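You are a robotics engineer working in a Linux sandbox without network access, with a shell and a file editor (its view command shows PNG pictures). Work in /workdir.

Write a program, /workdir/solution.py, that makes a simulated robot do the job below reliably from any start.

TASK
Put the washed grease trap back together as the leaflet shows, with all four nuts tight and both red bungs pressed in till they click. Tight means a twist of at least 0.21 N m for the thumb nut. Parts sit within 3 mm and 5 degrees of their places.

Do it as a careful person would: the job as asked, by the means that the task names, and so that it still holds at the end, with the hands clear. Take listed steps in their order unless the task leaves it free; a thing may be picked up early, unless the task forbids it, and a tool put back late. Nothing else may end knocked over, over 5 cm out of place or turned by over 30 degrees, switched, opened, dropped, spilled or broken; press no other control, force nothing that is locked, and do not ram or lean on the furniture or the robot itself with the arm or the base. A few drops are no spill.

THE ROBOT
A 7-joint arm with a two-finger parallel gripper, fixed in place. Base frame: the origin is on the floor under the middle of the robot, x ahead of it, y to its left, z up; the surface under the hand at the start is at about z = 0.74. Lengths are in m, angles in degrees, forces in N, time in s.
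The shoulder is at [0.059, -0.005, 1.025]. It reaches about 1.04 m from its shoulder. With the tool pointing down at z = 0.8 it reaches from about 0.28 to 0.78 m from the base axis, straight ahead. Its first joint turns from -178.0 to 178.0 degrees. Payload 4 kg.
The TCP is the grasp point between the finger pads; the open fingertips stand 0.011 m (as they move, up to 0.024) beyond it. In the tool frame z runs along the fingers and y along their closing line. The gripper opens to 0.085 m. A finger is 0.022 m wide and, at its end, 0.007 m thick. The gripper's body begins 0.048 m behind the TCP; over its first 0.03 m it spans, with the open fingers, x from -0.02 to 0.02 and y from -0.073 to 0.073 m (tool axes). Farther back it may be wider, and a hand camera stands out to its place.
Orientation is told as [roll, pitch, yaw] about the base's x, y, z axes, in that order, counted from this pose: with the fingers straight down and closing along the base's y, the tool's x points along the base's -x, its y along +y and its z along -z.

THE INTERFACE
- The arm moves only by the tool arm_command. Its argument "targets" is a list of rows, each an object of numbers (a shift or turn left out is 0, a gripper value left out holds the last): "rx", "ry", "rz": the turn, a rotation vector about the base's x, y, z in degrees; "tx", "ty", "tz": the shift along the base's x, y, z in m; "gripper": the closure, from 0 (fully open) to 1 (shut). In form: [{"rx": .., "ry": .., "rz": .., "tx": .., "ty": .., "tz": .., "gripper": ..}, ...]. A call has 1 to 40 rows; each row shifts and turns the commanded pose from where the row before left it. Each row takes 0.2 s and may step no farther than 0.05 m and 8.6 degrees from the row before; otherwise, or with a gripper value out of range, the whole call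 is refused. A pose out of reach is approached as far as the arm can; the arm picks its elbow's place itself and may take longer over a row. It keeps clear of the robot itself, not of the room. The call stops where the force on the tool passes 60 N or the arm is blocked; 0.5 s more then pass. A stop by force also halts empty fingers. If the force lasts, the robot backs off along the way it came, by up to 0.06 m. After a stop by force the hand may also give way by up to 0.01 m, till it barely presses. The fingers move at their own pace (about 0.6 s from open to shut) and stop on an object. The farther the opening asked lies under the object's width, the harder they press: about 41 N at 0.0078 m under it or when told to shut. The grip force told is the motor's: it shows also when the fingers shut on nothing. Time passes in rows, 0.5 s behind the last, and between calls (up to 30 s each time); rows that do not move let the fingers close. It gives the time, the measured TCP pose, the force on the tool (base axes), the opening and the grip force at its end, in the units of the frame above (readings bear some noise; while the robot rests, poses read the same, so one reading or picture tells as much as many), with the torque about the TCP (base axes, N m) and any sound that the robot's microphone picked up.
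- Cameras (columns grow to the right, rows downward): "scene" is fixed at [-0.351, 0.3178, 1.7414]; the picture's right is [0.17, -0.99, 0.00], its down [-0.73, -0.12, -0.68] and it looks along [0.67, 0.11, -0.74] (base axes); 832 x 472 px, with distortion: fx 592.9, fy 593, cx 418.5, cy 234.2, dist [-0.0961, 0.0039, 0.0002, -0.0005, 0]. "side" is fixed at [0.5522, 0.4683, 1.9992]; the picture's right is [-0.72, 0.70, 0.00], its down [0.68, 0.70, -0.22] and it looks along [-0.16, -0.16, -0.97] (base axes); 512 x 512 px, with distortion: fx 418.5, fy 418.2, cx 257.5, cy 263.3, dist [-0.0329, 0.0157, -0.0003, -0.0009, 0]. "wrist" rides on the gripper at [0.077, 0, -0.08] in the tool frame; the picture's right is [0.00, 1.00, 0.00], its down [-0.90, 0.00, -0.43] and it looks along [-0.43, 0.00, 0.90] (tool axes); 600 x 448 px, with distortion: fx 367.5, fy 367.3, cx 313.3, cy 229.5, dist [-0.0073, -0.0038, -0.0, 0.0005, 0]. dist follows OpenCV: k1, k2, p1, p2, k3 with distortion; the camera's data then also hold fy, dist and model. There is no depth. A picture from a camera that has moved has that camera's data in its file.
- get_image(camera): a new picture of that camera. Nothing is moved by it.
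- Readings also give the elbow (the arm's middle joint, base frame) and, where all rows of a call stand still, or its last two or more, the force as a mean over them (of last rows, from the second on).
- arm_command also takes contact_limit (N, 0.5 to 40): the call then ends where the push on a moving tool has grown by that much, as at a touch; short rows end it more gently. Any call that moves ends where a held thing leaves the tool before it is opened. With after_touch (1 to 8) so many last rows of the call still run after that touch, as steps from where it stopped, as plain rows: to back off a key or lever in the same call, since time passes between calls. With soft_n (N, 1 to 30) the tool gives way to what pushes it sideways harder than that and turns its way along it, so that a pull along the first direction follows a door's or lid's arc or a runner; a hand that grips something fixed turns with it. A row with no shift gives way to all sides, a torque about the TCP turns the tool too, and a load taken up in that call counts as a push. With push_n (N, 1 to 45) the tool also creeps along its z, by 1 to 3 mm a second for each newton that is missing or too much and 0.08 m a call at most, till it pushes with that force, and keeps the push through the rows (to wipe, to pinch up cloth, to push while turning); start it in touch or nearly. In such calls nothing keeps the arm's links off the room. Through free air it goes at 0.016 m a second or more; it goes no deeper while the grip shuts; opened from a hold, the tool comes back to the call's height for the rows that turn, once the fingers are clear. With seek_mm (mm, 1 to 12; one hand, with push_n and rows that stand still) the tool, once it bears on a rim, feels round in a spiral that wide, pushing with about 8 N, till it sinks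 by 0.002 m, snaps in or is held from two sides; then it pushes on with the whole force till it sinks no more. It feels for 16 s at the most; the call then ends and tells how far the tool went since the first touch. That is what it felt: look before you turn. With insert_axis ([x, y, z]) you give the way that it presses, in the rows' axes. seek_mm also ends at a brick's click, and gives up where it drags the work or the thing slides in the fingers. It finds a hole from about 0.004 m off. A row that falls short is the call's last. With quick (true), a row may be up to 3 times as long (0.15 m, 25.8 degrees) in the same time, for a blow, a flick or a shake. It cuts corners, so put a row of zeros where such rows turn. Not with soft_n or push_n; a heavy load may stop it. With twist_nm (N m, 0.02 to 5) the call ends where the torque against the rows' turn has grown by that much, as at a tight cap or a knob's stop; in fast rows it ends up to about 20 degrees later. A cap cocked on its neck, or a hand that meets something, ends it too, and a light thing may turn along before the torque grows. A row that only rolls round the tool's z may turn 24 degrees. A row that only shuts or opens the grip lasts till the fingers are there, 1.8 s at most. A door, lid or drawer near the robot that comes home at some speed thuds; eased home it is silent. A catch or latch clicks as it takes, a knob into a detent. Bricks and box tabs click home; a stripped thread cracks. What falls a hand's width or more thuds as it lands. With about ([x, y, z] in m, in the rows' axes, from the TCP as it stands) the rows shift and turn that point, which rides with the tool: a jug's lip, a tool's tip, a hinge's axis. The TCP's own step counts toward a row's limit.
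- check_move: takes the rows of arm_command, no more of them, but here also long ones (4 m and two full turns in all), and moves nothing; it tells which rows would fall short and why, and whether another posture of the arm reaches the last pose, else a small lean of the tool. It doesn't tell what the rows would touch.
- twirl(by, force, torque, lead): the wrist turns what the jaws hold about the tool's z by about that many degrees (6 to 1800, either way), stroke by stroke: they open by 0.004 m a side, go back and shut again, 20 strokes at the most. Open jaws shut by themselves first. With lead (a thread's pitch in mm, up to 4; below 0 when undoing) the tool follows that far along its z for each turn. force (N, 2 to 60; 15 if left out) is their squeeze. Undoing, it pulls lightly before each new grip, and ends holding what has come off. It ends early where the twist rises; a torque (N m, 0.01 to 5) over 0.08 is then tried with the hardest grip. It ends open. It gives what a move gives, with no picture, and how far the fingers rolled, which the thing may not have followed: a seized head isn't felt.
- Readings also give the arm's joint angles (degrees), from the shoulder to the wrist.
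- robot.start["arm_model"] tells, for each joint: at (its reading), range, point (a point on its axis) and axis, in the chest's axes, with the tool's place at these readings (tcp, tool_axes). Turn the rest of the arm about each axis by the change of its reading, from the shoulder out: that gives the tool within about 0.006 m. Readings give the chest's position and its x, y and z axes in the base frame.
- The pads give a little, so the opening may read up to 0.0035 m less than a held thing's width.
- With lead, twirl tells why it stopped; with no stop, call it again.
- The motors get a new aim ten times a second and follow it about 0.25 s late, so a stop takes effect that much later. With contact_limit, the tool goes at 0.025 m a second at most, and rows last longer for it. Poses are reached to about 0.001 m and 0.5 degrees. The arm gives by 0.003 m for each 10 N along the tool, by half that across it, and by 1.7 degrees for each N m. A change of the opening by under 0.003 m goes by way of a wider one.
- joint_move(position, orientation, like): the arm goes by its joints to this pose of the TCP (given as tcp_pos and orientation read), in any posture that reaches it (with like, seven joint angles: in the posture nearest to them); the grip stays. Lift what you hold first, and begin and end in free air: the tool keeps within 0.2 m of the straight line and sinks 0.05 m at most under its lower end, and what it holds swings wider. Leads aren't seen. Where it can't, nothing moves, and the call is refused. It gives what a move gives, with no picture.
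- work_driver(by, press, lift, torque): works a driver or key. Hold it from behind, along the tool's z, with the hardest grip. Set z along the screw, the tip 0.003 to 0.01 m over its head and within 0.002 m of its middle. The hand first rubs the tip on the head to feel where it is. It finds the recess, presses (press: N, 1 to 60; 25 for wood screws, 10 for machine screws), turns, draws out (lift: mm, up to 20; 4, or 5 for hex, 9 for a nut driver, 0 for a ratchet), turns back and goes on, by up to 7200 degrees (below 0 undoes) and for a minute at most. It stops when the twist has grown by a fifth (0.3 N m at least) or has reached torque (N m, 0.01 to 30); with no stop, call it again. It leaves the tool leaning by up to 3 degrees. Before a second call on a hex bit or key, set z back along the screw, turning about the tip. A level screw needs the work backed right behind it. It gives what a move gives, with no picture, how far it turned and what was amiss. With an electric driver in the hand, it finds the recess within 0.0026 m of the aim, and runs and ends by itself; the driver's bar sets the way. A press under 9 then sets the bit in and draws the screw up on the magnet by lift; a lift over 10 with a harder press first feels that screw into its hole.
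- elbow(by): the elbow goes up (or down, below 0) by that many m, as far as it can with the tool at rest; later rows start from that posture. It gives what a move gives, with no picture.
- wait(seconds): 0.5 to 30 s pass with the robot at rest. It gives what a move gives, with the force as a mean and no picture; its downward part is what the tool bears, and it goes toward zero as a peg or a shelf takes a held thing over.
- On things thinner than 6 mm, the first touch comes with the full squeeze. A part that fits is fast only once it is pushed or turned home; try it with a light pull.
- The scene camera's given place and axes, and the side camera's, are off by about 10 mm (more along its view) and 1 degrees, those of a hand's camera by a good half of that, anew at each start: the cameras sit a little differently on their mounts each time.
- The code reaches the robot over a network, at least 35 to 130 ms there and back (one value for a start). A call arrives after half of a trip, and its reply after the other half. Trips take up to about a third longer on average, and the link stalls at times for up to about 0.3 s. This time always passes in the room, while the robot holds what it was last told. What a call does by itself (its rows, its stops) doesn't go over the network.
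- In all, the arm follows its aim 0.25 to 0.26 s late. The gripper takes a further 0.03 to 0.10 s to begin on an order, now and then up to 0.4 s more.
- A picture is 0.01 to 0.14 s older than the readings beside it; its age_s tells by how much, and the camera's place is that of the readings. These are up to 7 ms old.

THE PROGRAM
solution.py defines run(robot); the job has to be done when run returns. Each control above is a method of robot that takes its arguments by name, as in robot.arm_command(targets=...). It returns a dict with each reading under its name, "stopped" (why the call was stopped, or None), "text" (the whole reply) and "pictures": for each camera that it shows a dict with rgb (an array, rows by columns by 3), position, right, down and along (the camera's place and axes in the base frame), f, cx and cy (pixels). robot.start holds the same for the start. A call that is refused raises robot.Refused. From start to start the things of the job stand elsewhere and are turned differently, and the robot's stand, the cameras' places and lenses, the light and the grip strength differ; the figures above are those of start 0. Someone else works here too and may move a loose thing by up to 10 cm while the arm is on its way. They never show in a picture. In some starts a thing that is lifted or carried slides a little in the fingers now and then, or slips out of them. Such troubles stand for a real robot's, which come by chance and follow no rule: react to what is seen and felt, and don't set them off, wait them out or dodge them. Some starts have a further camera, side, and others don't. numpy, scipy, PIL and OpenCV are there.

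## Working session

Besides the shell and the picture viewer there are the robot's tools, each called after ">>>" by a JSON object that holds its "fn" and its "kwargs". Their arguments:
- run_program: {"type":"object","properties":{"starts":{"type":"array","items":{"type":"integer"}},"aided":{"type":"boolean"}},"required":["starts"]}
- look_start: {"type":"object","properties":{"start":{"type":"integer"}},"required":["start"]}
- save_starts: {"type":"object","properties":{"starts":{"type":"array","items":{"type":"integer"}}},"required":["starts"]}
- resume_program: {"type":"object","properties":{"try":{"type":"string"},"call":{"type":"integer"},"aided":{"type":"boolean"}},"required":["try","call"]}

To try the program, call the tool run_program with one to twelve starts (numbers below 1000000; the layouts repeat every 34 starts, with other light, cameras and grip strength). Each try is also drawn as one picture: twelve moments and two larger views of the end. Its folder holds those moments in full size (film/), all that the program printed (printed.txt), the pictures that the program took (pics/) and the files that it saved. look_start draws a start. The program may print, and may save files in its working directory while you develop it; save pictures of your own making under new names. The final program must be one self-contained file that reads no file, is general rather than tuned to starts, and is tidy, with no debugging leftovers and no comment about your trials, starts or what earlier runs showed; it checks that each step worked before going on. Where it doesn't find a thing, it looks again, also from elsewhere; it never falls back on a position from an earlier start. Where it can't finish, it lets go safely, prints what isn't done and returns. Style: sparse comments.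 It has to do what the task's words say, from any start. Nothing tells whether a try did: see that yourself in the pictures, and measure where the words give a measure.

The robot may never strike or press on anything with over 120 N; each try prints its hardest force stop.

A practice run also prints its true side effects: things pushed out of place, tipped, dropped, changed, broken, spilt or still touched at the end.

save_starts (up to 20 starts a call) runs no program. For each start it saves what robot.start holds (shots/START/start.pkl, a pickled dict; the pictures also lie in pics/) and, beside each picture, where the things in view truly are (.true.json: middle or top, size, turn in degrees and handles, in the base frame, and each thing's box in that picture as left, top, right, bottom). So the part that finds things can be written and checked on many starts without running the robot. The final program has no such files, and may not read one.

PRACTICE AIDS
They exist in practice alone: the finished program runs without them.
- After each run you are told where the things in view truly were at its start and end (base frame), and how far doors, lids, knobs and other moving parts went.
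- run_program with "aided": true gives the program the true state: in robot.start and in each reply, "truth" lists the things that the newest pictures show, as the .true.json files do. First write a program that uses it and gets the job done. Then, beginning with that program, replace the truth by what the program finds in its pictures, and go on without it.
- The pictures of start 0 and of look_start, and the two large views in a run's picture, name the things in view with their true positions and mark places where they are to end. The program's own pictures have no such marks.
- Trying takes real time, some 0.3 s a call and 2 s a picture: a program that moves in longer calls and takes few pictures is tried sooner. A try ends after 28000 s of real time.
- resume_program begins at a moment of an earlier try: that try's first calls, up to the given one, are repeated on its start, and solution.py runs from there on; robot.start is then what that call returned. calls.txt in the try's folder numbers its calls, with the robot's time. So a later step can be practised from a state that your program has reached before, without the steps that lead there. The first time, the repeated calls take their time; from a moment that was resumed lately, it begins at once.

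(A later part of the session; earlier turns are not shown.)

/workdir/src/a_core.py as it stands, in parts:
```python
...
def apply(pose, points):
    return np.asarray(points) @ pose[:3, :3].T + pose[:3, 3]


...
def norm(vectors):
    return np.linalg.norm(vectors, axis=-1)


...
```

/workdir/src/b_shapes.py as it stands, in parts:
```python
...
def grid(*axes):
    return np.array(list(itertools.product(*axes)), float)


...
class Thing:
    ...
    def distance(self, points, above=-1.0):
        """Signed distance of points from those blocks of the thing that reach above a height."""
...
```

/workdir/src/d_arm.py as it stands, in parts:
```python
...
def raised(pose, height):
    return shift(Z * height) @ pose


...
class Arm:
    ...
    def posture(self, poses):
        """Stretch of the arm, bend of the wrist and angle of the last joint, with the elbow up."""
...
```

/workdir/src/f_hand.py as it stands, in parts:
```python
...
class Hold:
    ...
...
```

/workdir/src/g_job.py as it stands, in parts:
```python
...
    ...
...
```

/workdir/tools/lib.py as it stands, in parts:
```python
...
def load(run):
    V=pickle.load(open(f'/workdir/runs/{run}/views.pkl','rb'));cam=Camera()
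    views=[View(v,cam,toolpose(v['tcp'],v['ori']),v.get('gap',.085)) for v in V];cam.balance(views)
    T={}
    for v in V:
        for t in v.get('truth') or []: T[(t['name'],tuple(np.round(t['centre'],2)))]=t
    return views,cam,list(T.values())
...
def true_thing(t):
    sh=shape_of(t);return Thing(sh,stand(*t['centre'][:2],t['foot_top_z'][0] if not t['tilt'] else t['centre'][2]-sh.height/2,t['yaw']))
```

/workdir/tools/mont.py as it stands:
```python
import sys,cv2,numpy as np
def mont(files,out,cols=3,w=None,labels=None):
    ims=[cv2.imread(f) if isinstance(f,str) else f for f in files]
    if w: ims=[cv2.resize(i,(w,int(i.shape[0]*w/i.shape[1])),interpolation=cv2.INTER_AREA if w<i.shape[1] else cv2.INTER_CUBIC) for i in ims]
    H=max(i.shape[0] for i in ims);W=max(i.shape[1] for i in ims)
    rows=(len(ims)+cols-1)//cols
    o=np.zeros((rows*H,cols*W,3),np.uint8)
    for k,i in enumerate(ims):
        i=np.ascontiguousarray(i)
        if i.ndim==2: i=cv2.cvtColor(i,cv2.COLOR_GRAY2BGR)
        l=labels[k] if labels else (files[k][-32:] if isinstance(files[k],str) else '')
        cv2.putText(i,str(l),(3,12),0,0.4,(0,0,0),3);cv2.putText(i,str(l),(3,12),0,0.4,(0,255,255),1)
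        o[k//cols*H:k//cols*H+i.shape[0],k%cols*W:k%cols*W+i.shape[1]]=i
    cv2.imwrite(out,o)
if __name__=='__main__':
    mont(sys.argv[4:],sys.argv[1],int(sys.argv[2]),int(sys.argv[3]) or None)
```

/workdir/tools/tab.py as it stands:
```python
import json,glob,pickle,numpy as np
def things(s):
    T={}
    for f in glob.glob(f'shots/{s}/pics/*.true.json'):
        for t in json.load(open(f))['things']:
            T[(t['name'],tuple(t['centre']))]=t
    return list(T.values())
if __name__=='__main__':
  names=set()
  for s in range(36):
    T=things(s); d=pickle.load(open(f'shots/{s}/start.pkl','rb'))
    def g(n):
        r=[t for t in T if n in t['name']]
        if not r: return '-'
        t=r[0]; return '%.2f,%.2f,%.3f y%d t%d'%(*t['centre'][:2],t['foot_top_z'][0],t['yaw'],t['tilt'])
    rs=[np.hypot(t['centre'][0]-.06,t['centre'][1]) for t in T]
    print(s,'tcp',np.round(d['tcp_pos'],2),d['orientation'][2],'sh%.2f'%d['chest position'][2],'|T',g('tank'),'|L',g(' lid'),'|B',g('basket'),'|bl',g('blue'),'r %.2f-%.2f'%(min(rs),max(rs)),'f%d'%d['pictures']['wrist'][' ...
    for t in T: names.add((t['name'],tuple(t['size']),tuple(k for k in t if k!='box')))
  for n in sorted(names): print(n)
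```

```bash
        cells = apply(self.bench.pose, grid(np.arange(0.01, 0.62, 0.03), np.arange(-0.57, 0.58, 0.03), [0.012]))
        cells = cells[norm(cells - self.arm.shoulder) < 0.98]
        for thing in self.things(*self.trays()):
            cells = cells[thing.distance(cells) > 0.008]
        for _ in range(12):
            if views and self.spot_parts(shapes, views, self.bench.pose @ shift(X * 0.32), (0.38, 0.66)):
                return
            self.explore(cells, views)

    def find_again(self, thing):
        """Forgets where a part was and looks for it, first near by."""
        log("find again", thing.shape.name)  #DBG
        self.loose = [other for other in self.loose if other is not thing]
        patch, views = shift([*thing.place[:2], TABLE]), []
        cells = apply(patch, np.vstack([circle(6) * 0.04, circle(12) * 0.1]) + Z * 0.015)
        for count in range(5):
            self.explore(cells, views, 0.26 + thing.shape.extent / 2)
            if count and views and self.spot_parts([thing.shape], views, patch, [0.15 + thing.shape.extent] * 2):
                return
        self.take_stock([thing.shape], views)

    def refine(self, thing, views):
        """The thing as the views show it, standing on what is under it, or None if it is no longer there."""
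        others = self.things(thing)
        seen, _ = fit(thing, views, leeway(thing) if thing.shape.period else freedom(thing.place, (3, 3, 0)), others, (8, 4))
        if thing.shape is not LID and abs(seen.place[2] - self.floor_at(seen.place)) < 3 * MM:
            seen.pose = raised(seen.pose, self.floor_at(seen.place) - seen.place[2])
            seen, _ = fit(seen, views, np.delete(leeway(seen), 2, axis=1), others)
        score = support(seen, views[-1:], others) * (0.4 + 0.6 * colour_share(seen, views, others))
        log("refine", thing.shape.name, (seen.place - thing.place) / MM, slant(seen), score, seen)  #DBG
        return seen if score > 0.4 else None

    def move_tank(self, change):
        for thing in (self.tank, *self.mounted):
            thing.pose = change @ thing.pose

    def track_tank(self, views, screens=(), reaches=(8, 4, 3)):
        """Follows the tank if the views show that it has shifted; false if they do not show it where it was."""
        top = next((thing for thing in self.mounted if thing.shape is LID), self.tank)
        others = [*self.things(top), *screens]
        seen, score = fit(top, views, freedom(top.place, (2, 2, 0), (0, 0, 0.7)), others, reaches)
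        change = seen.pose @ inverse(top.pose)
        studs = apply(self.tank.pose, np.c_[STUDS, np.zeros(4)] * MM)
        moved = norm(apply(change, studs) - studs).max()
        log("track", (seen.place - top.place)[:2] / MM, moved / MM, score, support(top, views, others))  #DBG
        if score > 0.45 and moved > 0.8 * MM and score > support(top, views, others) + 0.04:
            self.move_tank(change)
        return score > 0.45

    def find_tank_again(self, screens=list):
        top, views = next((thing for thing in self.mounted if thing.shape is LID), self.tank), []
        rim = apply(self.tank.pose, grid((-0.2, 0, 0.2), (-0.1, 0.1), [RIM * MM]))
        for count in range(6):
            self.explore(rim, views, 0.33)
            if count and views:
                sweep = Sweep(views, top.pose, (0.33, 0.3), 2 * MM, 2)
                for pose in [top.pose, *sweep.best(top.shape, np.eye(4), 3, range(-60, 61, 2))]:
                    seen, score = fit(Thing(top.shape, pose), views, freedom(pose[:3, 3], (4, 4, 0), 2 * Z), (), (8, 4, 3))
                    log("tank again", (seen.place - top.place) / MM, score)  #DBG
                    if score > 0.64:
                        return self.move_tank(seen.pose @ inverse(top.pose))
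        raise Failed("the tank is not to be seen")


E
cat > src/f_hand.py <<'E'
# ---------------------------------------------------------------- ways to hold the parts

class Hold:
    """Where the pads meet a part (mm): its width there, the band of heights that bears and the fingertips' heights."""

    def __init__(self, width, band, tips, yaw=0, slides=(0,), rolls=(0,)):
        self.width, self.band, self.tips = width * MM, np.array(band) * MM, np.array(tips) * MM
        self.yaw, self.slides, self.rolls = yaw, np.array(slides) * MM, rolls

    def grasp(self, tilt, tip, slide=0.0, roll=0.0):
        """The tool's pose in the part's frame, with the bearing patch of the pads on the part's axis."""
        axes = tool_axes(0, tilt, roll)
        pad = apply(axes, grid(np.linspace(-11, 11, 12) * MM, [0], tip_length(self.width) - np.arange(37) * MM))
        lift = tip - pad[:, 2].min()
        patch = pad[(pad[:, 2] + lift >= self.band[0]) & (pad[:, 2] + lift <= self.band[1])].mean(0)
        return turn(Z * self.yaw) @ shift((slide - patch[0], -patch[1], lift)) @ axes


PLATE_SLIDES = (0, -20, 20, -40, 40)
HOLDS = {
    STANDPIPE: Hold(31.7, (0, 66), (40, 48)),
    CARTRIDGE: Hold(25, (72, 88), (66,)),
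    BELL: Hold(15.6, (44, 66), (46.5,)),
    ORANGE: Hold(4, (0, 102), (77,), 90, PLATE_SLIDES),
    BLUE: Hold(4, (0, 102), (77,), 90),
    BLACK: Hold(4, (78, 102), (77,), 90, PLATE_SLIDES),
    BASKET: Hold(5.8, (94, 100), (80,), 90, rolls=(0, -15, 15, -30, 30)),
    LID: Hold(9.4, (34, 43), (20,), rolls=(0, -15, 15, -30, 30)),
    COLLAR: Hold(17.5, (0, 9), (1.3, 3.5)),
    NUT: Hold(27.5, (4, 15), (1.8, 5, 9)),
    BUNG: Hold(31.3, (9, 21), (8.5, 11, 15)),
}
TILTS = (0, -8, 8, -16, 16, -24, 24, -32, 32, -40, 40, -48)
SPARES = (18 * MM, 8 * MM)


def spins(shape):
    return np.array([turn(Z * yaw) for yaw in range(0, 360, shape.period or 10)])


def crowding(room):
    return np.where(room > 0, 30 * ramp(room, 8 * MM, 0) ** 2 + 3 * ramp(room, 0.02, 0), np.inf)


class Seat:
    """Where a part belongs (mm, in its base's frame) and at which heights above that it may catch on the way down."""

    def __init__(self, shape, base, x, y, z, gates, mark=None):
        self.shape, self.base, self.mark = shape, base, mark
        self.local, self.gates = shift(np.array([x, y, z]) * MM), np.array(gates) * MM

    @property
    def pose(self):
        return self.base.pose @ self.local

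    @property
    def hover(self):
        return self.gates[0] + 12 * MM


# ---------------------------------------------------------------- picking and placing

class Hand:
    def __init__(self, scene):
        self.scene, self.arm = scene, scene.arm
        self.shape = self.grip = self.first_sight = None

    def costs(self, poses, heights, balls, things):
        """How awkward it is to come straight down to each tool pose; infinite where it cannot be done."""
        cost = np.full(len(poses), np.inf)
        fine = self.arm.reaches(poses) & self.arm.reaches(raised(poses, max(heights)))
        if fine.any():
            path = np.concatenate([raised(poses[fine], height) for height in heights])
            room = clearance(path, balls, things, 0.02).reshape(len(heights), -1).min(0)
            stretch, _, roll = self.arm.posture(poses[fine])
            cost[fine] = crowding(room) + (roll / 140) ** 2 + 2 * ramp(stretch, FARTHEST - 0.02, FARTHEST)
        return cost

    def placing_costs(self, seat, grasp):
        poses = seat.pose @ spins(seat.shape) @ grasp
        balls = hand_balls(HOLDS[seat.shape].width + SPARES[-1])
        cost = self.costs(poses, np.linspace(0, seat.hover, int(seat.hover / 0.03) + 2), balls, self.scene.things())
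        if seat.shape is NUT and seat.mark:
            room = np.array([turning_room(cost, index) for index in range(len(cost))])
            cost = np.where(room >= 50, 1500 / (np.minimum(room, 240) + 1), np.inf)
        return poses, cost

    def plan(self, thing, seat):
        """The best grasp that serves both to take a thing and to seat it: cost, pose in its frame and opening."""
        hold, others = HOLDS[thing.shape], self.scene.things(thing)
        best = (np.inf, None, None)

        def oddness(kind):
            tilt, tip, slide, roll = kind
            return abs(tilt) * (0.2 if tilt > 0 else 0.12) + abs(roll) * 0.2 + (abs(slide) * 0.15 + tip - hold.tips[0]) / MM

        for kind in sorted(grid(TILTS, hold.tips, hold.slides, hold.rolls), key=oddness):
            if oddness(kind) >= best[0]:
                break
            grasp = hold.grasp(*kind)
            base = oddness(kind) + self.placing_costs(seat, grasp)[1].min()
            for extra, spare in zip((0, 4), SPARES):
                if base + extra < best[0]:
                    grasps = spins(thing.shape) @ grasp
                    balls = np.vstack([hand_balls(hold.width + spare), hand_balls(hold.width)])
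                    cost = base + extra + self.costs(thing.pose @ grasps, (0, 0.012, 0.035, 0.06), balls, others)
                    if cost.min() < best[0]:
                        best = (cost.min(), grasps[cost.argmin()], hold.width + spare)
                        self.kind = kind  #DBG
        log("plan", thing.shape.name, best[0], getattr(self, "kind", 0), best[2])  #DBG
        return best

    def pick(self, thing, grasp, opening):
        """Takes a thing; false if it turns out not to be where it was."""
        arm, scene = self.arm, self.scene
        scene.travel(raised(thing.pose @ grasp, 0.06), opening)
        views = []
        for height in (0.03, 0, 0):
            views.append(scene.look())
            seen = scene.refine(thing, views)
            if not seen or norm(seen.place - thing.place) > 5 * MM:
                return self.back_off(0.07)
            thing.pose = seen.pose
            goal = raised(thing.pose @ grasp, height)
            if norm(goal[:3, 3] - arm.pose[:3, 3]) > 0.7 * MM and arm.feel(goal, 4, 2):
                return self.back_off(0.07)
        arm.set_gap(0)
        self.shape = thing.shape
        if not self.holding():
            self.shape = None
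            arm.set_gap(opening)
            return self.back_off(0.07)
        scene.loose.remove(thing)
        self.grip = self.squeezed(thing, inverse(grasp))
        self.first_sight = self.sight(scene.look(), self.grip)
        log("grip", arm.gap / MM, self.grip[:3, 3] / MM, self.first_sight[0][:3, 3] / MM, self.first_sight[1], self.held())  #DBG
        scene.load = carried_balls(self.shape, self.grip)
        arm.follow([raised(arm.aim, 0.02), raised(arm.aim, 0.05)], step=0.015)
        return True

    def squeezed(self, thing, planned):
        """The part's pose in the hand, once the pads have centred and squared it."""
        pinch = Z * HOLDS[thing.shape].band[1]
        drift = apply(inverse(self.arm.pose) @ thing.pose, pinch) - apply(planned, pinch)
        rock = turn_between(planned, inverse(self.arm.pose) @ thing.pose)
        return shift(drift * (1, 0, 1)) @ swing(apply(planned, pinch), rock * Y) @ planned

    def back_off(self, height):
        self.arm.follow([self.arm.drawn_in(raised(self.arm.aim, height))], step=0.02, rest=2)
        return False

    def holding(self):
        return self.shape is not None and abs(self.arm.gap - HOLDS[self.shape].width) < 2.5 * MM

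    def held(self):
        return Thing(self.shape, self.arm.pose @ self.grip)

    def sight(self, view, grip, reaches=(5, 3)):
        """The held part's pose in the hand as a view shows it, and how well."""
        moves = freedom(apply(view.tool, Z * 0.014), (2, 0.5, 2), (0.5, 2, 0.5 * bool(self.shape.period)), view.tool[:3, :3])
        seen, score = fit(Thing(self.shape, view.tool @ grip), [view], moves, (), reaches)
        return inverse(view.tool) @ seen.pose, score

    def check_grip(self, view):
        """Follows the part if it has slid between the pads."""
        if not self.holding():
            raise Failed("it slipped out of the fingers")
        before, was = self.first_sight
        now, score = self.sight(view, before)
        still = support(Thing(self.shape, view.tool @ before), [view])
        if still < 0.8 * was:
            down = view.tool[:3, :3].T @ -Z
            for drop, side, rock in grid(range(-3, 16, 3), (-3, 0, 3), (-8, 0, 8)):
                start = shift((down * drop + np.cross(Y, down) * side) * MM) @ swing(Z * 0.014, Y * rock) @ before
                pose, worth = self.sight(view, start, (7, 4, 3))
                if worth > score + 0.02:
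                    now, score = pose, worth
        log("in hand", (now[:3, 3] - before[:3, 3]) / MM, turn_between(before, now), was, still, score, self.held())  #DBG
        if score > still + 0.1:
            self.grip = now @ inverse(before) @ self.grip
            self.first_sight = (now, score)
            self.scene.load = carried_balls(self.shape, self.grip)
            log("SLID", self.held())  #DBG

    def bring(self, seat):
        """Carries the held part over its seat; returns the tool pose that seats it."""
        scene = self.scene
        poses, cost = self.placing_costs(seat, inverse(self.grip))
        if not np.isfinite(cost.min()):
            raise Failed("it cannot be put in place the way it is held")
        cost += [norm(turn_between(self.arm.aim, pose)) / 200 for pose in poses]
        spin = spins(seat.shape)[cost.argmin()]
        over = raised(poses[cost.argmin()], seat.hover)
        if seat.mark:
            over = self.arm.drawn_in(shift(Z * 0.012 - unit(over[:3, 0] * (1, 1, 0)) * 0.035) @ over)
        scene.travel(over)
        view = scene.look()
        self.check_grip(view)
        if seat.base is scene.tank and self.shape is not LID and not scene.track_tank([view], [self.held()]):
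            log("TANK LOST")  #DBG
        if seat.mark:
            self.aim_at_mark(seat, view)
        return seat.pose @ spin @ inverse(self.grip)

    def aim_at_mark(self, seat, view):
        mark = Thing(seat.mark, raised(seat.pose, TABLE - seat.pose[2, 3]))
        seen, score = fit(mark, [view], freedom(mark.place, (1, 1, 0)), [self.held()], (4, 3))
        log("mark", (seen.place - mark.place) / MM, score)  #DBG

    def lower(self, goal, gates, nudges, near=2.5 * MM):
        """Lets the part down to the goal, feeling about where it catches; returns the goal as it was found."""
        arm = self.arm
        for gate, floor in zip(gates, [*(gates[1:] + 7 * MM), -3 * MM]):
            for height in (gate + 6 * MM, gate + 3 * MM, floor):
                if arm.aim[2, 3] < goal[2, 3] + height:
                    continue
                while arm.feel(raised(goal, height), 4, 2):
                    if not self.holding():
                        raise Failed("it slipped out of the fingers")
                    if arm.pose[2, 3] < goal[2, 3] + near:
                        return goal
                    goal = self.peck(goal, nudges)
        return goal

    def peck(self, goal, nudges):
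        arm = self.arm
        height = arm.pose[2, 3] - goal[2, 3]
        log("caught at", height / MM, arm.force, self.held())  #DBG
        for nudge in nudges:
            trial = nudge @ goal
            arm.follow([raised(arm.aim, 2.5 * MM), raised(trial, height + 2.5 * MM)], rest=1)
            arm.feel(raised(trial, height - 4 * MM), 4)
            if arm.pose[2, 3] < goal[2, 3] + height - 2 * MM:
                log("pecked in", (trial[:3, 3] - goal[:3, 3]) / MM, turn_between(goal, trial))  #DBG
                return trial
        raise Failed("it does not go in")

    def release(self):
        self.arm.set_gap(HOLDS[self.shape].width + SPARES[-1])
        thing, self.shape, self.scene.load = self.held(), None, np.zeros((0, 4))
        return thing

    def free_seats(self, shape):
        """Clear spots on the table or a tray where a part can be stood, the handiest first."""
        scene = self.scene
        cells = apply(scene.bench.pose, grid(np.arange(0.08, 0.5, 0.02), np.arange(-0.5, 0.51, 0.02), [0.01]))
        footprint = norm(shape.solids[:, 3:5]).max() if shape.period else shape.solids[:, 3].max()
        low = np.min([thing.distance(cells, TABLE + 6 * MM) for thing in scene.things()], axis=0) - footprint
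        high = np.min([thing.distance(cells + Z * 0.06, TABLE + 0.03) for thing in scene.things()], axis=0)
        cost = np.abs(norm((cells - self.arm.shoulder)[:, :2]) - 0.48) - 2 * np.minimum(high, 0.12) - 4 * np.minimum(low, 0.03)
        for tray in scene.trays():
            if tray.shape is not TRAYS[-1]:
                low[tray.distance(cells - Z * 8 * MM) < 0] = 0
        return [Seat(shape, Thing(BENCH, shift([*cell[:2], scene.floor_at(cell)])), 0, 0, 0, [20])
                for cell in cells[low > 0.01][np.argsort(cost[low > 0.01])]]


def turning_room(cost, index):
    """Degrees that the hand can turn clockwise from one of evenly spaced yaws."""
    clear = np.roll(cost, -index - 1)[::-1] < 25
    return (np.argmin(np.r_[clear, False]) - 1) * 360 / len(cost)


E
cat > src/g_job.py <<'E'
# ---------------------------------------------------------------- the thumb nuts

PITCH = 1.25 * MM
TIGHT = 0.21


class NutDriver:
    """Runs one nut down its stud in strokes about the stud's axis, leaning where the arm is short."""

    def __init__(self, hand, seat):
        self.hand, self.arm, self.seat = hand, hand.arm, seat
        self.place = None

    def turned(self, angle, sink=0.0):
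        count = int(abs(angle) / 8.2) + 1
        return [raised(swing(self.place, -Z * angle * t) @ self.arm.aim, -sink * t) for t in np.arange(1, count + 1) / count]

    def room(self):
        poses = np.array([swing(self.place, -Z * angle) @ self.arm.aim for angle in range(10, 271, 10)])
        clear = self.arm.reaches(poses, 5) & (clearance(poses, hand_balls(0.036), self.hand.scene.things()) > MM)
        return 10 * int(np.argmin(np.r_[clear, False]))

    def torque(self):
        arm = self.arm
        return (arm.reading["torque"] + np.cross(arm.pose[:3, 3] - self.place, arm.force))[2]

    def start(self, goal, nudges):
        """Turns the held nut onto the stud until it withstands a pull."""
        arm = self.arm
        for nudge in [np.eye(4), *nudges[:6]]:
            trial = nudge @ goal
            for height in (13 * MM, 10 * MM):
                arm.feel(raised(trial, height), 4, 2)
            free = arm.force[2]
            if not arm.feel(raised(trial, 2 * MM), 3) or not self.hand.holding():
                raise Failed("it missed the stud")
            self.place = self.hand.held().place
            angle = self.room()
            log("nut touch", (arm.pose[:3, 3] - trial[:3, 3]) / MM, angle, self.hand.held())  #DBG
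            arm.follow([raised(arm.aim, -1.7 * MM)], rest=1)
            arm.follow(self.turned(angle, PITCH * angle / 360), rest=1, twist_nm=0.25)
            height = arm.pose[2, 3]
            arm.follow([raised(arm.aim, height + 1.8 * MM - arm.aim[2, 3])], rest=1)
            arm.rest()
            log("pull", arm.force, free, (arm.pose[2, 3] - height) / MM, self.hand.held())  #DBG
            if arm.force[2] < free - 1.5:
                arm.follow([raised(arm.aim, -1.8 * MM)])
                self.place = self.hand.held().place
                return
        raise Failed("it does not take the thread")

    def stance(self):
        """The grasp, about the nut's foot, from which the longest stroke can be made."""
        options = []
        for tilt in TILTS:
            grasp = HOLDS[NUT].grasp(tilt, MM)
            poses, cost = self.hand.placing_costs(self.seat, grasp)
            options.append((cost.min() + 0.15 * abs(tilt), shift(-self.seat.pose[:3, 3]) @ poses[cost.argmin()]))
        return min(options, key=lambda option: option[0])[1]

    def run_down(self):
        arm, scene, stance = self.arm, self.hand.scene, self.stance()
        self.hand.back_off(0.03)
        scene.travel(raised(shift(self.place) @ stance, 0.03), 0.038)
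        arm.feel(shift(self.place) @ stance, 5, 2)
        stroke, total = max(30, self.room() // 30 * 30), 0
        while total < 3200:
            idle = self.idle_torque(1)
            arm.set_gap(0.024)
            begin = arm.aim
            stop = arm.follow(self.turned(stroke, PITCH * stroke / 360), twist_nm=0.14)
            angle = stroke if not stop else (10 - turn_between(begin, arm.pose)[2]) % 360 - 10
            resisted = stop or self.torque() - idle > 0.085
            log("stroke", total, angle, self.torque() - idle, arm.force, arm.gap / MM, (self.place[2] - self.seat.pose[2, 3]) / MM, Thing(NUT, shift(self.place)))  #DBG
            total += max(angle, 30)
            self.place = self.place - Z * min(PITCH * angle / 360, max(0.0, self.place[2] - self.seat.pose[2, 3]))
            self.go_back(stance, angle)
            if resisted or self.place[2] < self.seat.pose[2, 3] + 0.01 * MM:
                tight, angle = self.tighten(stroke)
                if tight:
                    return
                self.go_back(stance, angle)
        raise Failed("it does not get tight")

    def go_back(self, stance, angle):
        self.arm.set_gap(0.038)
        self.arm.follow([*self.turned(-angle)[:-1], shift(self.place) @ stance], rest=2)

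    def idle_torque(self, count):
        readings = [self.torque()]
        for _ in range(count):
            self.arm.rest()
            readings.append(self.torque())
        return np.mean(readings)

    def tighten(self, stroke):
        """Turns in small steps with the hardest grip; returns whether the nut is tight, and the angle turned."""
        idle, twists, angle = self.idle_torque(5), [0.0, 0.0], 0
        self.arm.set_gap(0)
        while angle + 4 <= min(stroke, 90) and np.mean(twists[-2:]) < TIGHT + 0.08:
            self.arm.follow(self.turned(4))
            twists.append(self.torque() - idle)
            angle += 4
            if angle >= 32 and np.convolve(twists, [0.5, 0.5]).max() < 0.07:
                break
        log("tighten", np.round(twists[2:], 2), self.arm.reading["grip_force"])  #DBG
        self.arm.set_gap(0.038)
        return np.convolve(twists, [0.5, 0.5]).max() > TIGHT + 0.04, angle


# ---------------------------------------------------------------- the job

def nudges_for(seat):
    """Small shifts to try, nearest first, where a part catches on its way in."""
    if seat.shape in (ORANGE, BLUE, BLACK):
        steps = [(x, y, yaw) for size in (1, 2) for x, y, yaw in
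                 size * np.array([(0, 1.8, 0), (0, -1.8, 0), (2, 0, 0), (-2, 0, 0), (0, 0, 1.5), (0, 0, -1.5)])]
    else:
        size = 1.2 if seat.mark or seat.shape is LID else 2
        steps = [*circle(6) * size, *circle(12) * 2 * size]
        if seat.shape is LID:
            steps[6:6] = [(*step[:2], yaw) for step in (0 * X, *circle(4) * size) for yaw in (-0.5, 0.5)]
    return [seat.pose @ stand(x * MM, y * MM, 0, yaw) @ inverse(seat.pose) for x, y, yaw in steps]


def leaflet_steps(tank):
    over_rim = RIM - 7
    steps = [Seat(STANDPIPE, tank, SOCKETS["standpipe"], 0, 7, [over_rim, 18]),
             Seat(CARTRIDGE, tank, SOCKETS["cartridge"], 0, 7, [over_rim, 18]),
             Seat(BELL, tank, SOCKETS["standpipe"], 0, 39, [RIM - 39, 34])]
    steps += [Seat(shape, tank, SLOTS[shape.colour], 0, 7, [over_rim]) for shape in (ORANGE, BLUE, BLACK)]
    steps += [Seat(BASKET, tank, -89.5, 0, 7, [over_rim]), Seat(LID, tank, 0, 0, RIM, [20])]
    steps += [Seat(COLLAR, tank, x, y, RIM + 3, [17], STUD) for x, y in STUDS]
    steps += [Seat(NUT, tank, x, y, RIM + 12, [8], STUD) for x, y in STUDS[[0, 3, 1, 2]]]
    return steps + [Seat(BUNG, tank, x, 0, RIM + 1.4, [7], PORT) for x in PORTS]


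class Job:
    def __init__(self, robot):
        self.arm = Arm(robot)
        self.scene = Scene(self.arm)
        self.hand = Hand(self.scene)
        self.steps = None

    def fetch(self, seat):
        """Gets a part for the seat into the hand, standing it down on the way if no one grasp serves."""
        scene, hand = self.scene, self.hand
        for _ in range(7):
            if not any(thing.shape is seat.shape for thing in scene.loose):
                scene.take_stock([seat.shape], [])
            parts = [thing for thing in scene.loose if thing.shape is seat.shape]
            if not parts:
                raise Failed("it is nowhere to be seen")
            for target in itertools.chain([seat], hand.free_seats(seat.shape)[:30:10]):
                (cost, grasp, opening), thing = min(((hand.plan(part, target), part) for part in parts),
                                                    key=lambda option: option[0][0])
                if np.isfinite(cost):
                    break
            else:
                raise Failed("the hand cannot get at it")
            if not hand.pick(thing, grasp, opening):
                scene.find_again(thing)
            elif target is seat:
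                return
            else:
                self.stand_down(target)
        raise Failed("it could not be picked up")

    def stand_down(self, seat):
        self.arm.feel(raised(self.hand.bring(seat), -0.01), 3)
        self.scene.loose.append(self.hand.release())
        self.hand.back_off(0.06)

    def press_bung(self, goal, seat):
        arm = self.arm
        goal = self.hand.lower(goal, seat.gates, nudges_for(seat), 5.5 * MM)
        arm.feel(raised(goal, -6 * MM), 20)
        clicked = "snap" in arm.heard or "click" in arm.heard
        log("bung", arm.heard, (arm.pose[:3, 3] - goal[:3, 3]) / MM)  #DBG
        self.hand.release()
        return clicked

    def mount(self, seat):
        scene, hand = self.scene, self.hand
        log("=====", seat.shape.name)  #DBG
        self.fetch(seat)
        goal = hand.bring(seat)
        if seat.shape is NUT:
            driver = NutDriver(hand, seat)
            driver.start(goal, nudges_for(seat))
            hand.release()
            driver.run_down()
        elif seat.shape is BUNG:
            self.press_bung(goal, seat)
        else:
            goal = hand.lower(goal, seat.gates, nudges_for(seat))
            log("seated", (self.arm.pose[:3, 3] - goal[:3, 3]) / MM, self.arm.force, hand.held())  #DBG
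            hand.release()
        hand.back_off(max(0.07, seat.hover))
        view = scene.look()
        thing = Thing(seat.shape, seat.pose)
        seen, score = fit(thing, [view], leeway(thing, 0.5), scene.things())
        log("CHECK", seat.shape.name, (seen.place - thing.place) / MM, slant(seen), score, thing)  #DBG
        scene.mounted.append(thing)
        scene.track_tank([view])

    def do(self):
        self.scene.survey()
        self.steps = leaflet_steps(self.scene.tank)
        self.work()

    def work(self):
        while self.steps:
            snapshot(self)  #DBG
            self.mount(self.steps[0])
            self.steps.pop(0)


def run(robot):
    Job(robot).do()
E
cat > src/z_debug.py <<'E'
# ================= debug layer
import pickle, time, traceback, base64
class D: robot=None; job=None; calls=0; views=[]; truth=[]; t=0; snaps=[]; pic=None; f=None; hist=[]
RESUME=None
def _true(th):
    c=[t for t in D.truth if th.shape.name.split()[0] in t['name'].split()]
    if not c: return '<?>'
    t=min(c,key=lambda t:norm(th.middle-t['centre']));e=(th.middle-t['centre'])*1000
    return '<err %.1f %.1f %.1f t%d>'%(*e,t['tilt']) if norm(e)<60 else '<far>'
def _fmt(a):
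    if isinstance(a,Thing): return _true(a)
    if isinstance(a,(float,np.floating)): return '%.3g'%a if abs(a)>=.1 else '%.3f'%a
    if isinstance(a,(list,tuple,np.ndarray)): return '['+' '.join(_fmt(x) for x in a)+']'
    return str(a)
def log(*a): print('%d v%d %.0fs'%(D.calls,len(D.views)-1,D.t),*map(_fmt,a))
def trace(arm,rows,limits):
    r=arm.reading
    D.f.write('%d %.1f n%d %s p%s miss%s %s F%s T%s g%.1f/%.0f j%s %s %s\n'%(D.calls,r['t'],len(rows),limits or '',r['tcp_pos'],np.round((arm.pose[:3,3]-arm.aim[:3,3])*1000,1),np.round(turn_between(arm.aim,arm.pose),1),arm.force,r['torque'],arm.gap*1000,r['grip_force'],np.round(r['joint angles']).astype(int),arm.heard,r['stopped'] or ''))
    s=r['stopped'] or ''
    if arm.heard or (s and 'changed by as much' not in s): log('!!',arm.heard,s[:150],arm.force,arm.gap*1000)
def _dump(L): return [(t.shape.name,TRAYS.index(t.shape) if t.shape in TRAYS else 0,t.pose) for t in L if t]
def _load(L):
    S={s.name:s for s in (*PARTS,TANK,LEAFLET,BENCH)}
    return [Thing(TRAYS[i] if n=='tray' else S[n],p) for n,i,p in L]
def keep(arm,view):
    h=D.job.hand
    D.views.append(dict({k:v for k,v in D.pic.items() if k!='rgb'},call=D.calls,tool=view.tool,gap=view.gap,things=_dump(D.job.scene.things()),truth=D.truth,held=h.shape and (h.shape.name,h.grip)))
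def snapshot(job):
    s=job.scene
    D.snaps.append(dict(call=D.calls,tank=s.tank.pose,fixtures=_dump(s.fixtures),loose=_dump(s.loose),mounted=_dump(s.mounted),left=len(job.steps),offset=job.arm.camera.offset,white=job.arm.camera.white,aim=job.arm.aim,asked=job.arm.asked_gap,model=D.robot.start['arm_model']))
class Spy:
    def __init__(s,r): s.r=r;s.start=dict(r.start);s.Refused=r.Refused
    def __getattr__(s,n):
        def f(**k):
            r=getattr(s.r,n)(**k);D.calls+=1;D.t=r.get('t',D.t)
            if r.get('truth'): D.truth=r['truth'];D.hist.append((D.calls,D.t,r.get('tcp_pos'),r.get('orientation'),r.get('finger_gap'),r['truth']))
            if n=='get_image': D.pic=r['pictures'][k['camera']]
            return r
        return f
_init=Job.__init__
def _spy_init(self,robot): D.job=self;_init(self,robot)
Job.__init__=_spy_init
_run=run
def run(robot):
    D.robot=Spy(robot);D.f=open('trace.txt','w');t0=time.time()
    try:
        if RESUME:
            st=pickle.loads(base64.b64decode(RESUME));D.calls=st['call'];D.robot.start=dict(D.robot.wait(seconds=.5),arm_model=st['model'])
            def survey(s):
                a=s.arm;a.camera.offset,a.camera.white,a.aim,a.asked_gap=st['offset'],st['white'],st['aim'],st['asked']
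                s.tank=Thing(TANK,st['tank']);s.fixtures,s.loose,s.mounted=(_load(st[k]) for k in ('fixtures','loose','mounted'));s.bench=s.fixtures[0];s.look()
            Scene.survey=survey;steps=leaflet_steps
            globals()['leaflet_steps']=lambda tank:steps(tank)[-st['left']:][:st.get('count',99)]
        _run(D.robot)
    except Exception: log('EXC',traceback.format_exc())
    D.f.close();c=D.job.arm.camera
    pickle.dump(dict(views=D.views,snaps=D.snaps,offset=c.offset,white=c.white,hist=D.hist),open('log.pkl','wb'))
    print('.'*2600);log('END left',len(D.job.steps or []),'real',time.time()-t0,'cpu',time.process_time())
E
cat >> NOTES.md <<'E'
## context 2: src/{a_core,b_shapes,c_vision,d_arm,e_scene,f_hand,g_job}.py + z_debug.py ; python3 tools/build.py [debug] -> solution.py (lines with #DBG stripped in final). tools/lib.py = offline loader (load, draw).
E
cat > /tmp/plan.py <<'E'
import sys;sys.path.insert(0,'/workdir/tools')
import lib
from lib import *
lib.log=lambda *a:None
BE=pickle.load(open('v/bench.pkl','rb'));W=pickle.load(open('v/worlds.pkl','rb'))
class R: pass
for s in STARTS:
    r=R();r.start=pickle.load(open(f'shots/{s}/start.pkl','rb'));j=Job(r);sc=j.scene
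    T=[Thing(TRAYS[i] if n=='tray' else ALL[n],p) for n,i,p in W[s]]
    sc.tank=T[0];sc.tank.pose[2,3]=TABLE;sc.bench=Thing(BENCH,BE[s]);sc.fixtures=[sc.bench]+[t for t in T if t.shape in TRAYS or (t.shape is LEAFLET and s not in(24,29))];sc.loose=[t for t in T if t.shape in PARTS]
    for t in sc.loose:
        if t.shape is not LID: t.pose[2,3]=sc.floor_at(t.place)
    o=f'{s}:';t0=time.time()
    for seat in leaflet_steps(sc.tank):
        res=[]
        for p in [t for t in sc.loose if t.shape is seat.shape]:
            c=j.hand.plan(p,seat);res.append((c[0],j.hand.kind,p))
        if not res: o+=' none';continue
        c,k,p=min(res,key=lambda x:x[0]);o+=' %s %.0f(%d%s)'%(seat.shape.name[:3],c,k[0],',r%d'%k[3] if k[3] else ',s%d'%(k[2]*1000) if k[2] else '')
        if not np.isfinite(c): o+='[via %.0f]'%j.hand.plan(p,j.hand.free_seats(p.shape)[0])[0] if j.hand.free_seats(p.shape) else '[nospot]'
        sc.loose.remove(p);sc.mounted.append(Thing(seat.shape,seat.pose))
    print(o,'t%.0f'%(time.time()-t0))
E
python3 /tmp/plan.py
```

```text
0: sta 2(0) car 0(0) bel 1(0) ora 3(-8) blu inf(-8)[via 1] bla 7(0,s-40) bas 1(0) lid 1(0) col 4(0) col 8(32) col 14(0) col 24(32) nut 6(0) nut 10(8) nut 14(0) nut 35(32) bun 2(0) bun 4(8) t10
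2: sta 2(0) car 2(-16) bel 5(-32) ora 3(-8) blu inf(-8)[via inf] bla 7(0,s40) bas 2(-8) lid 6(-8,r-15) col 5(-16) col 2(0) col 3(-8) col 2(0) nut 41(40) nut 45(40) nut inf(40)[via inf] nut inf(40)[via inf] bun 3(8) bun 6(-24) t11
4: sta 2(-8) car 0(0) bel 1(-8) ora 4(-8) blu inf(-8)[via 4] bla 7(0,s-40) bas 2(0) lid 3(0,r15) col 2(0) col 2(0) col 7(-24) col 12(16) nut 11(8) nut 46(-24) nut 20(24) nut inf(24)[via 47] bun 0(0) bun 5(8) t8
5: sta 6(-32) car 4(-24) bel 0(0) ora inf(0)[via inf] blu inf(0)[via inf] bla 8(-8,s40) bas 1(0) lid 3(-16) col 2(0) col 12(40) col 29(32) col inf(32)[via inf] nut 6(0) nut 24(-32) nut inf(-32)[via inf] nut inf(-32)[via inf] bun 2(0) bun 2(0) t20
8: sta 2(0) car 0(0) bel 4(-24) ora inf(-24)[via 7] blu inf(-32)[via 1] bla 8(-8,s40) bas 1(0) lid 2(-8) col 2(0) col 9(16) col 10(0) col 13(-8) nut 7(0) nut 12(-8) nut 20(-32) nut 13(-8) bun 2(0) bun 7(-24) t9
11: sta 2(0) car 2(-16) bel 0(0) ora 3(-8) blu inf(-8)[via 1] bla 7(0,s-40) bas 1(0) lid 0(0) col 5(8) col 6(16) col 6(16) col inf(16)[via inf] nut 9(8) nut 37(32) nut 30(24) nut inf(24)[via inf] bun 4(8) bun 4(8) t16
13: sta 3(-16) car 1(-8) bel 3(-24) ora inf(-24)[via 2] blu inf(-16)[via 1] bla 7(0,s-40) bas 2(0) lid 1(-8) col 2(0) col 2(0) col 6(-24) col 6(-24) nut 6(0) nut 21(-32) nut 8(8) nut 24(-32) bun 2(8) bun 3(-16) t2
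18: sta 3(-16) car 3(-24) bel 2(-16) ora inf(-16)[via inf] blu inf(-16)[via 1] bla 7(0,s40) bas 2(0) lid 3(-24) col 2(0) col 3(0) col 5(-24) col 8(24) nut 6(0) nut 21(-32) nut 6(0) nut inf(0)[via inf] bun 0(0) bun 6(16) t6
22: sta 1(0) car 1(-8) bel 0(0) ora 4(-8) blu inf(-8)[via 6] bla inf(-24)[via 5] bas inf(-32)[via 0] lid 1(-8) col 8(-32) col 8(-32) col 4(0) col 5(8) nut 24(-40) nut 8(8) nut 47(-32) nut 11(8) bun 6(-16) bun 2(0) t3
24: sta 3(-8) car 0(0) bel 0(0) ora 6(-24) blu inf(-24)[nospot] bla 7(0,s40) bas 5(0,r15) lid 0(0) col 5(-16) col 4(-16) col 3(8) col 4(0) nut 18(-32) nut 6(0) nut inf(8)[via 2] nut 8(8) bun 1(-8) bun 2(0) t2
26: sta 1(0) car 2(-16) bel 0(0) ora 7(-32) blu inf(-32)[via 1] bla 10(-16,s40) bas 7(-16,r-15) lid 4(0,r15) col 5(-24) col 22(40) col 3(0) col 8(0) nut 20(-32) nut 8(0) nut inf(0)[via 3] nut 12(0) bun 6(-24) bun 3(-8) t4Traceback (most recent call last):
  File "/tmp/plan.py", line 17, in <module>
    c=j.hand.plan(p,seat);res.append((c[0],j.hand.kind,p))
                                           ^^^^^^^^^^^
AttributeError: 'Hand' object has no attribute 'kind'
```

```bash
cd /workdir; cat > /tmp/reach.py <<'E'
import sys;sys.path.insert(0,'/workdir/tools')
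import lib
from lib import *
from tab import things
class R: pass
for s in range(34):
    r=R();r.start=pickle.load(open(f'shots/{s}/start.pkl','rb'));a=Arm(r);T=[true_thing(t) for t in things(s)]
    tank=next(t for t in T if t.shape is TANK);o=f'{s}: '
    def need(sh,P,hs):
        h=HOLDS[sh];K=grid(range(-48,49,4),h.tips[:1],(0,-25,25,-50,50) if len(h.slides)>1 else (0,),h.rolls)
        G=np.array([h.grasp(*k) for k in K]);d=np.max([a.posture(raised(P@G,x))[0] for x in hs],0);return '%d(%d)'%(d.min()*1000,K[d.argmin()][0])
    for seat in leaflet_steps(tank)[3:7]:
        t=[t for t in T if t.shape is seat.shape]
        o+=' %s %s>%s'%(seat.shape.name[:3],need(seat.shape,t[0].pose,(0,.012)) if t else '?',need(seat.shape,seat.pose,(0,.093)))
    st=apply(tank.pose,np.c_[STUDS,np.zeros(4)]*MM)
    print(o,' stud %d'%(1000*norm((st-a.shoulder)[:,:2]).max()),'near',[int(1000*tank.distance(t.middle)) for t in T if t.shape in (NUT,COLLAR,STANDPIPE,CARTRIDGE,BELL) and tank.distance(t.middle)<.06])
E
python3 /tmp/reach.py
```

```text
0:  ora 602(-48)>388(-48) blu 509(-48)>383(-48) bla 555(-48)>384(-48) bas 294(-48)>377(-48)  stud 673 near [45]
1:  ora 555(-48)>357(-48) blu 460(-48)>326(-48) bla 507(-48)>297(-48) bas 265(-40)>245(-48)  stud 619 near []
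2:  ora 643(-48)>448(-48) blu 549(-48)>460(-48) bla 595(-48)>478(-48) bas 310(48)>451(-48)  stud 768 near []
3:  ora 594(-48)>442(48) blu 498(-48)>423(48) bla 546(-48)>409(48) bas 275(-48)>394(48)  stud 728 near []
4:  ora 595(-48)>649(-48) blu 501(-48)>603(-48) bla 547(-48)>554(-48) bas 286(-28)>393(-32)  stud 777 near []
5:  ora 696(-48)>430(48) blu 601(-48)>428(48) bla 648(-48)>431(48) bas 407(44)>422(48)  stud 717 near [58, 51, 47]
6:  ora 699(-40)>423(48) blu 605(-40)>440(48) bla 651(-40)>464(48) bas 305(48)>429(48)  stud 749 near [48]
7:  ora 661(-48)>425(48) blu 567(-48)>412(48) bla 613(-48)>404(48) bas 319(-40)>402(48)  stud 713 near []
8:  ora 682(-48)>417(48) blu 589(-48)>426(48) bla 635(-48)>441(48) bas 399(-40)>417(48)  stud 730 near []
9:  ora 655(-48)>380(48) blu 560(-48)>382(48) bla 607(-48)>391(48) bas 288(48)>374(48)  stud 678 near []
10:  ora 650(-40)>481(48) blu 555(-40)>509(48) bla 602(-40)>544(48) bas 324(4)>496(48)  stud 815 near []
11:  ora 575(-48)>330(48) blu 487(-48)>305(48) bla 530(-48)>285(48) bas 322(-48)>267(48)  stud 602 near [53, 57, 39]
12:  ora 699(-40)>453(48) blu 605(-40)>469(48) bla 651(-40)>491(48) bas 377(-20)>459(48)  stud 779 near []
13:  ora 646(-48)>730(-48) blu 551(-48)>685(-48) bla 598(-48)>636(-48) bas 355(-36)>451(-16)  stud 816 near []
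14:  ora 677(-48)>394(48) blu 583(-48)>396(48) bla 629(-48)>405(48) bas 388(-36)>389(48)  stud 692 near [59]
15:  ora 557(-48)>319(48) blu 464(-48)>329(48) bla 511(-48)>347(48) bas 253(-44)>318(48)  stud 630 near []
16:  ora 676(-48)>400(48) blu 581(-48)>399(48) bla 628(-48)>405(48) bas 373(-32)>393(48)  stud 691 near [52]
17:  ora 643(-48)>393(48) blu 549(-48)>402(48) bla 595(-48)>417(48) bas 390(-36)>393(48)  stud 705 near []
18:  ora 722(-44)>737(-16) blu 627(-44)>692(-16) bla 674(-44)>644(-16) bas 281(-48)>445(-4)  stud 799 near [47]
19:  ora 624(-48)>408(48) blu 528(-48)>418(48) bla 575(-48)>435(48) bas 233(48)>409(48)  stud 724 near []
20:  ora 614(-48)>352(48) blu 521(-48)>334(48) bla 567(-48)>321(48) bas 278(-48)>317(48)  stud 633 near [52, 51]
21:  ora 646(-48)>475(48) blu 551(-48)>446(48) bla 598(-48)>418(48) bas 355(-36)>361(48)  stud 748 near []
22:  ora 644(-48)>661(32) blu 549(-48)>706(32) bla 596(-48)>755(32) bas 259(48)>638(8)  stud 829 near [52]
23:  ora 594(-48)>430(48) blu 498(-48)>439(48) bla 546(-48)>455(48) bas 296(-36)>431(48)  stud 745 near [51]
24:  ora 655(-48)>572(-48) blu 561(-48)>617(-48) bla 607(-48)>667(-48) bas 375(-40)>569(-20)  stud 771 near []
25:  ora 693(-48)>433(48) blu 598(-48)>428(48) bla 645(-48)>429(48) bas 391(-32)>423(48)  stud 719 near []
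26:  ora 677(-48)>530(48) blu 583(-48)>570(48) bla 629(-48)>614(48) bas 384(-36)>555(48)  stud 848 near []
27:  ora 645(-48)>365(48) blu 550(-48)>374(48) bla 597(-48)>390(48) bas 335(-28)>364(48)  stud 677 near [56, 56]
28:  ora 607(-48)>370(48) blu 512(-48)>356(48) bla 559(-48)>347(48) bas 350(-32)>345(48)  stud 654 near []
29:  ora 633(-48)>481(-48) blu 540(-48)>513(-48) bla 586(-48)>551(-48) bas 353(-40)>499(-48)  stud 812 near []
30:  ora 643(-48)>446(-48) blu 549(-48)>436(-48) bla 596(-48)>430(-48) bas 343(-32)>429(-48)  stud 734 near [53]
31:  ora 595(-48)>544(-48) blu 501(-48)>590(-48) bla 547(-48)>640(-48) bas 278(28)>556(-28)  stud 773 near []
32:  ora 645(-48)>371(48) blu 550(-48)>380(48) bla 597(-48)>397(48) bas 239(48)>370(48)  stud 684 near [59]
33:  ora 679(-48)>397(48) blu 584(-48)>401(48) bla 631(-48)>411(48) bas 366(-24)>393(48)  stud 699 near [53]
```

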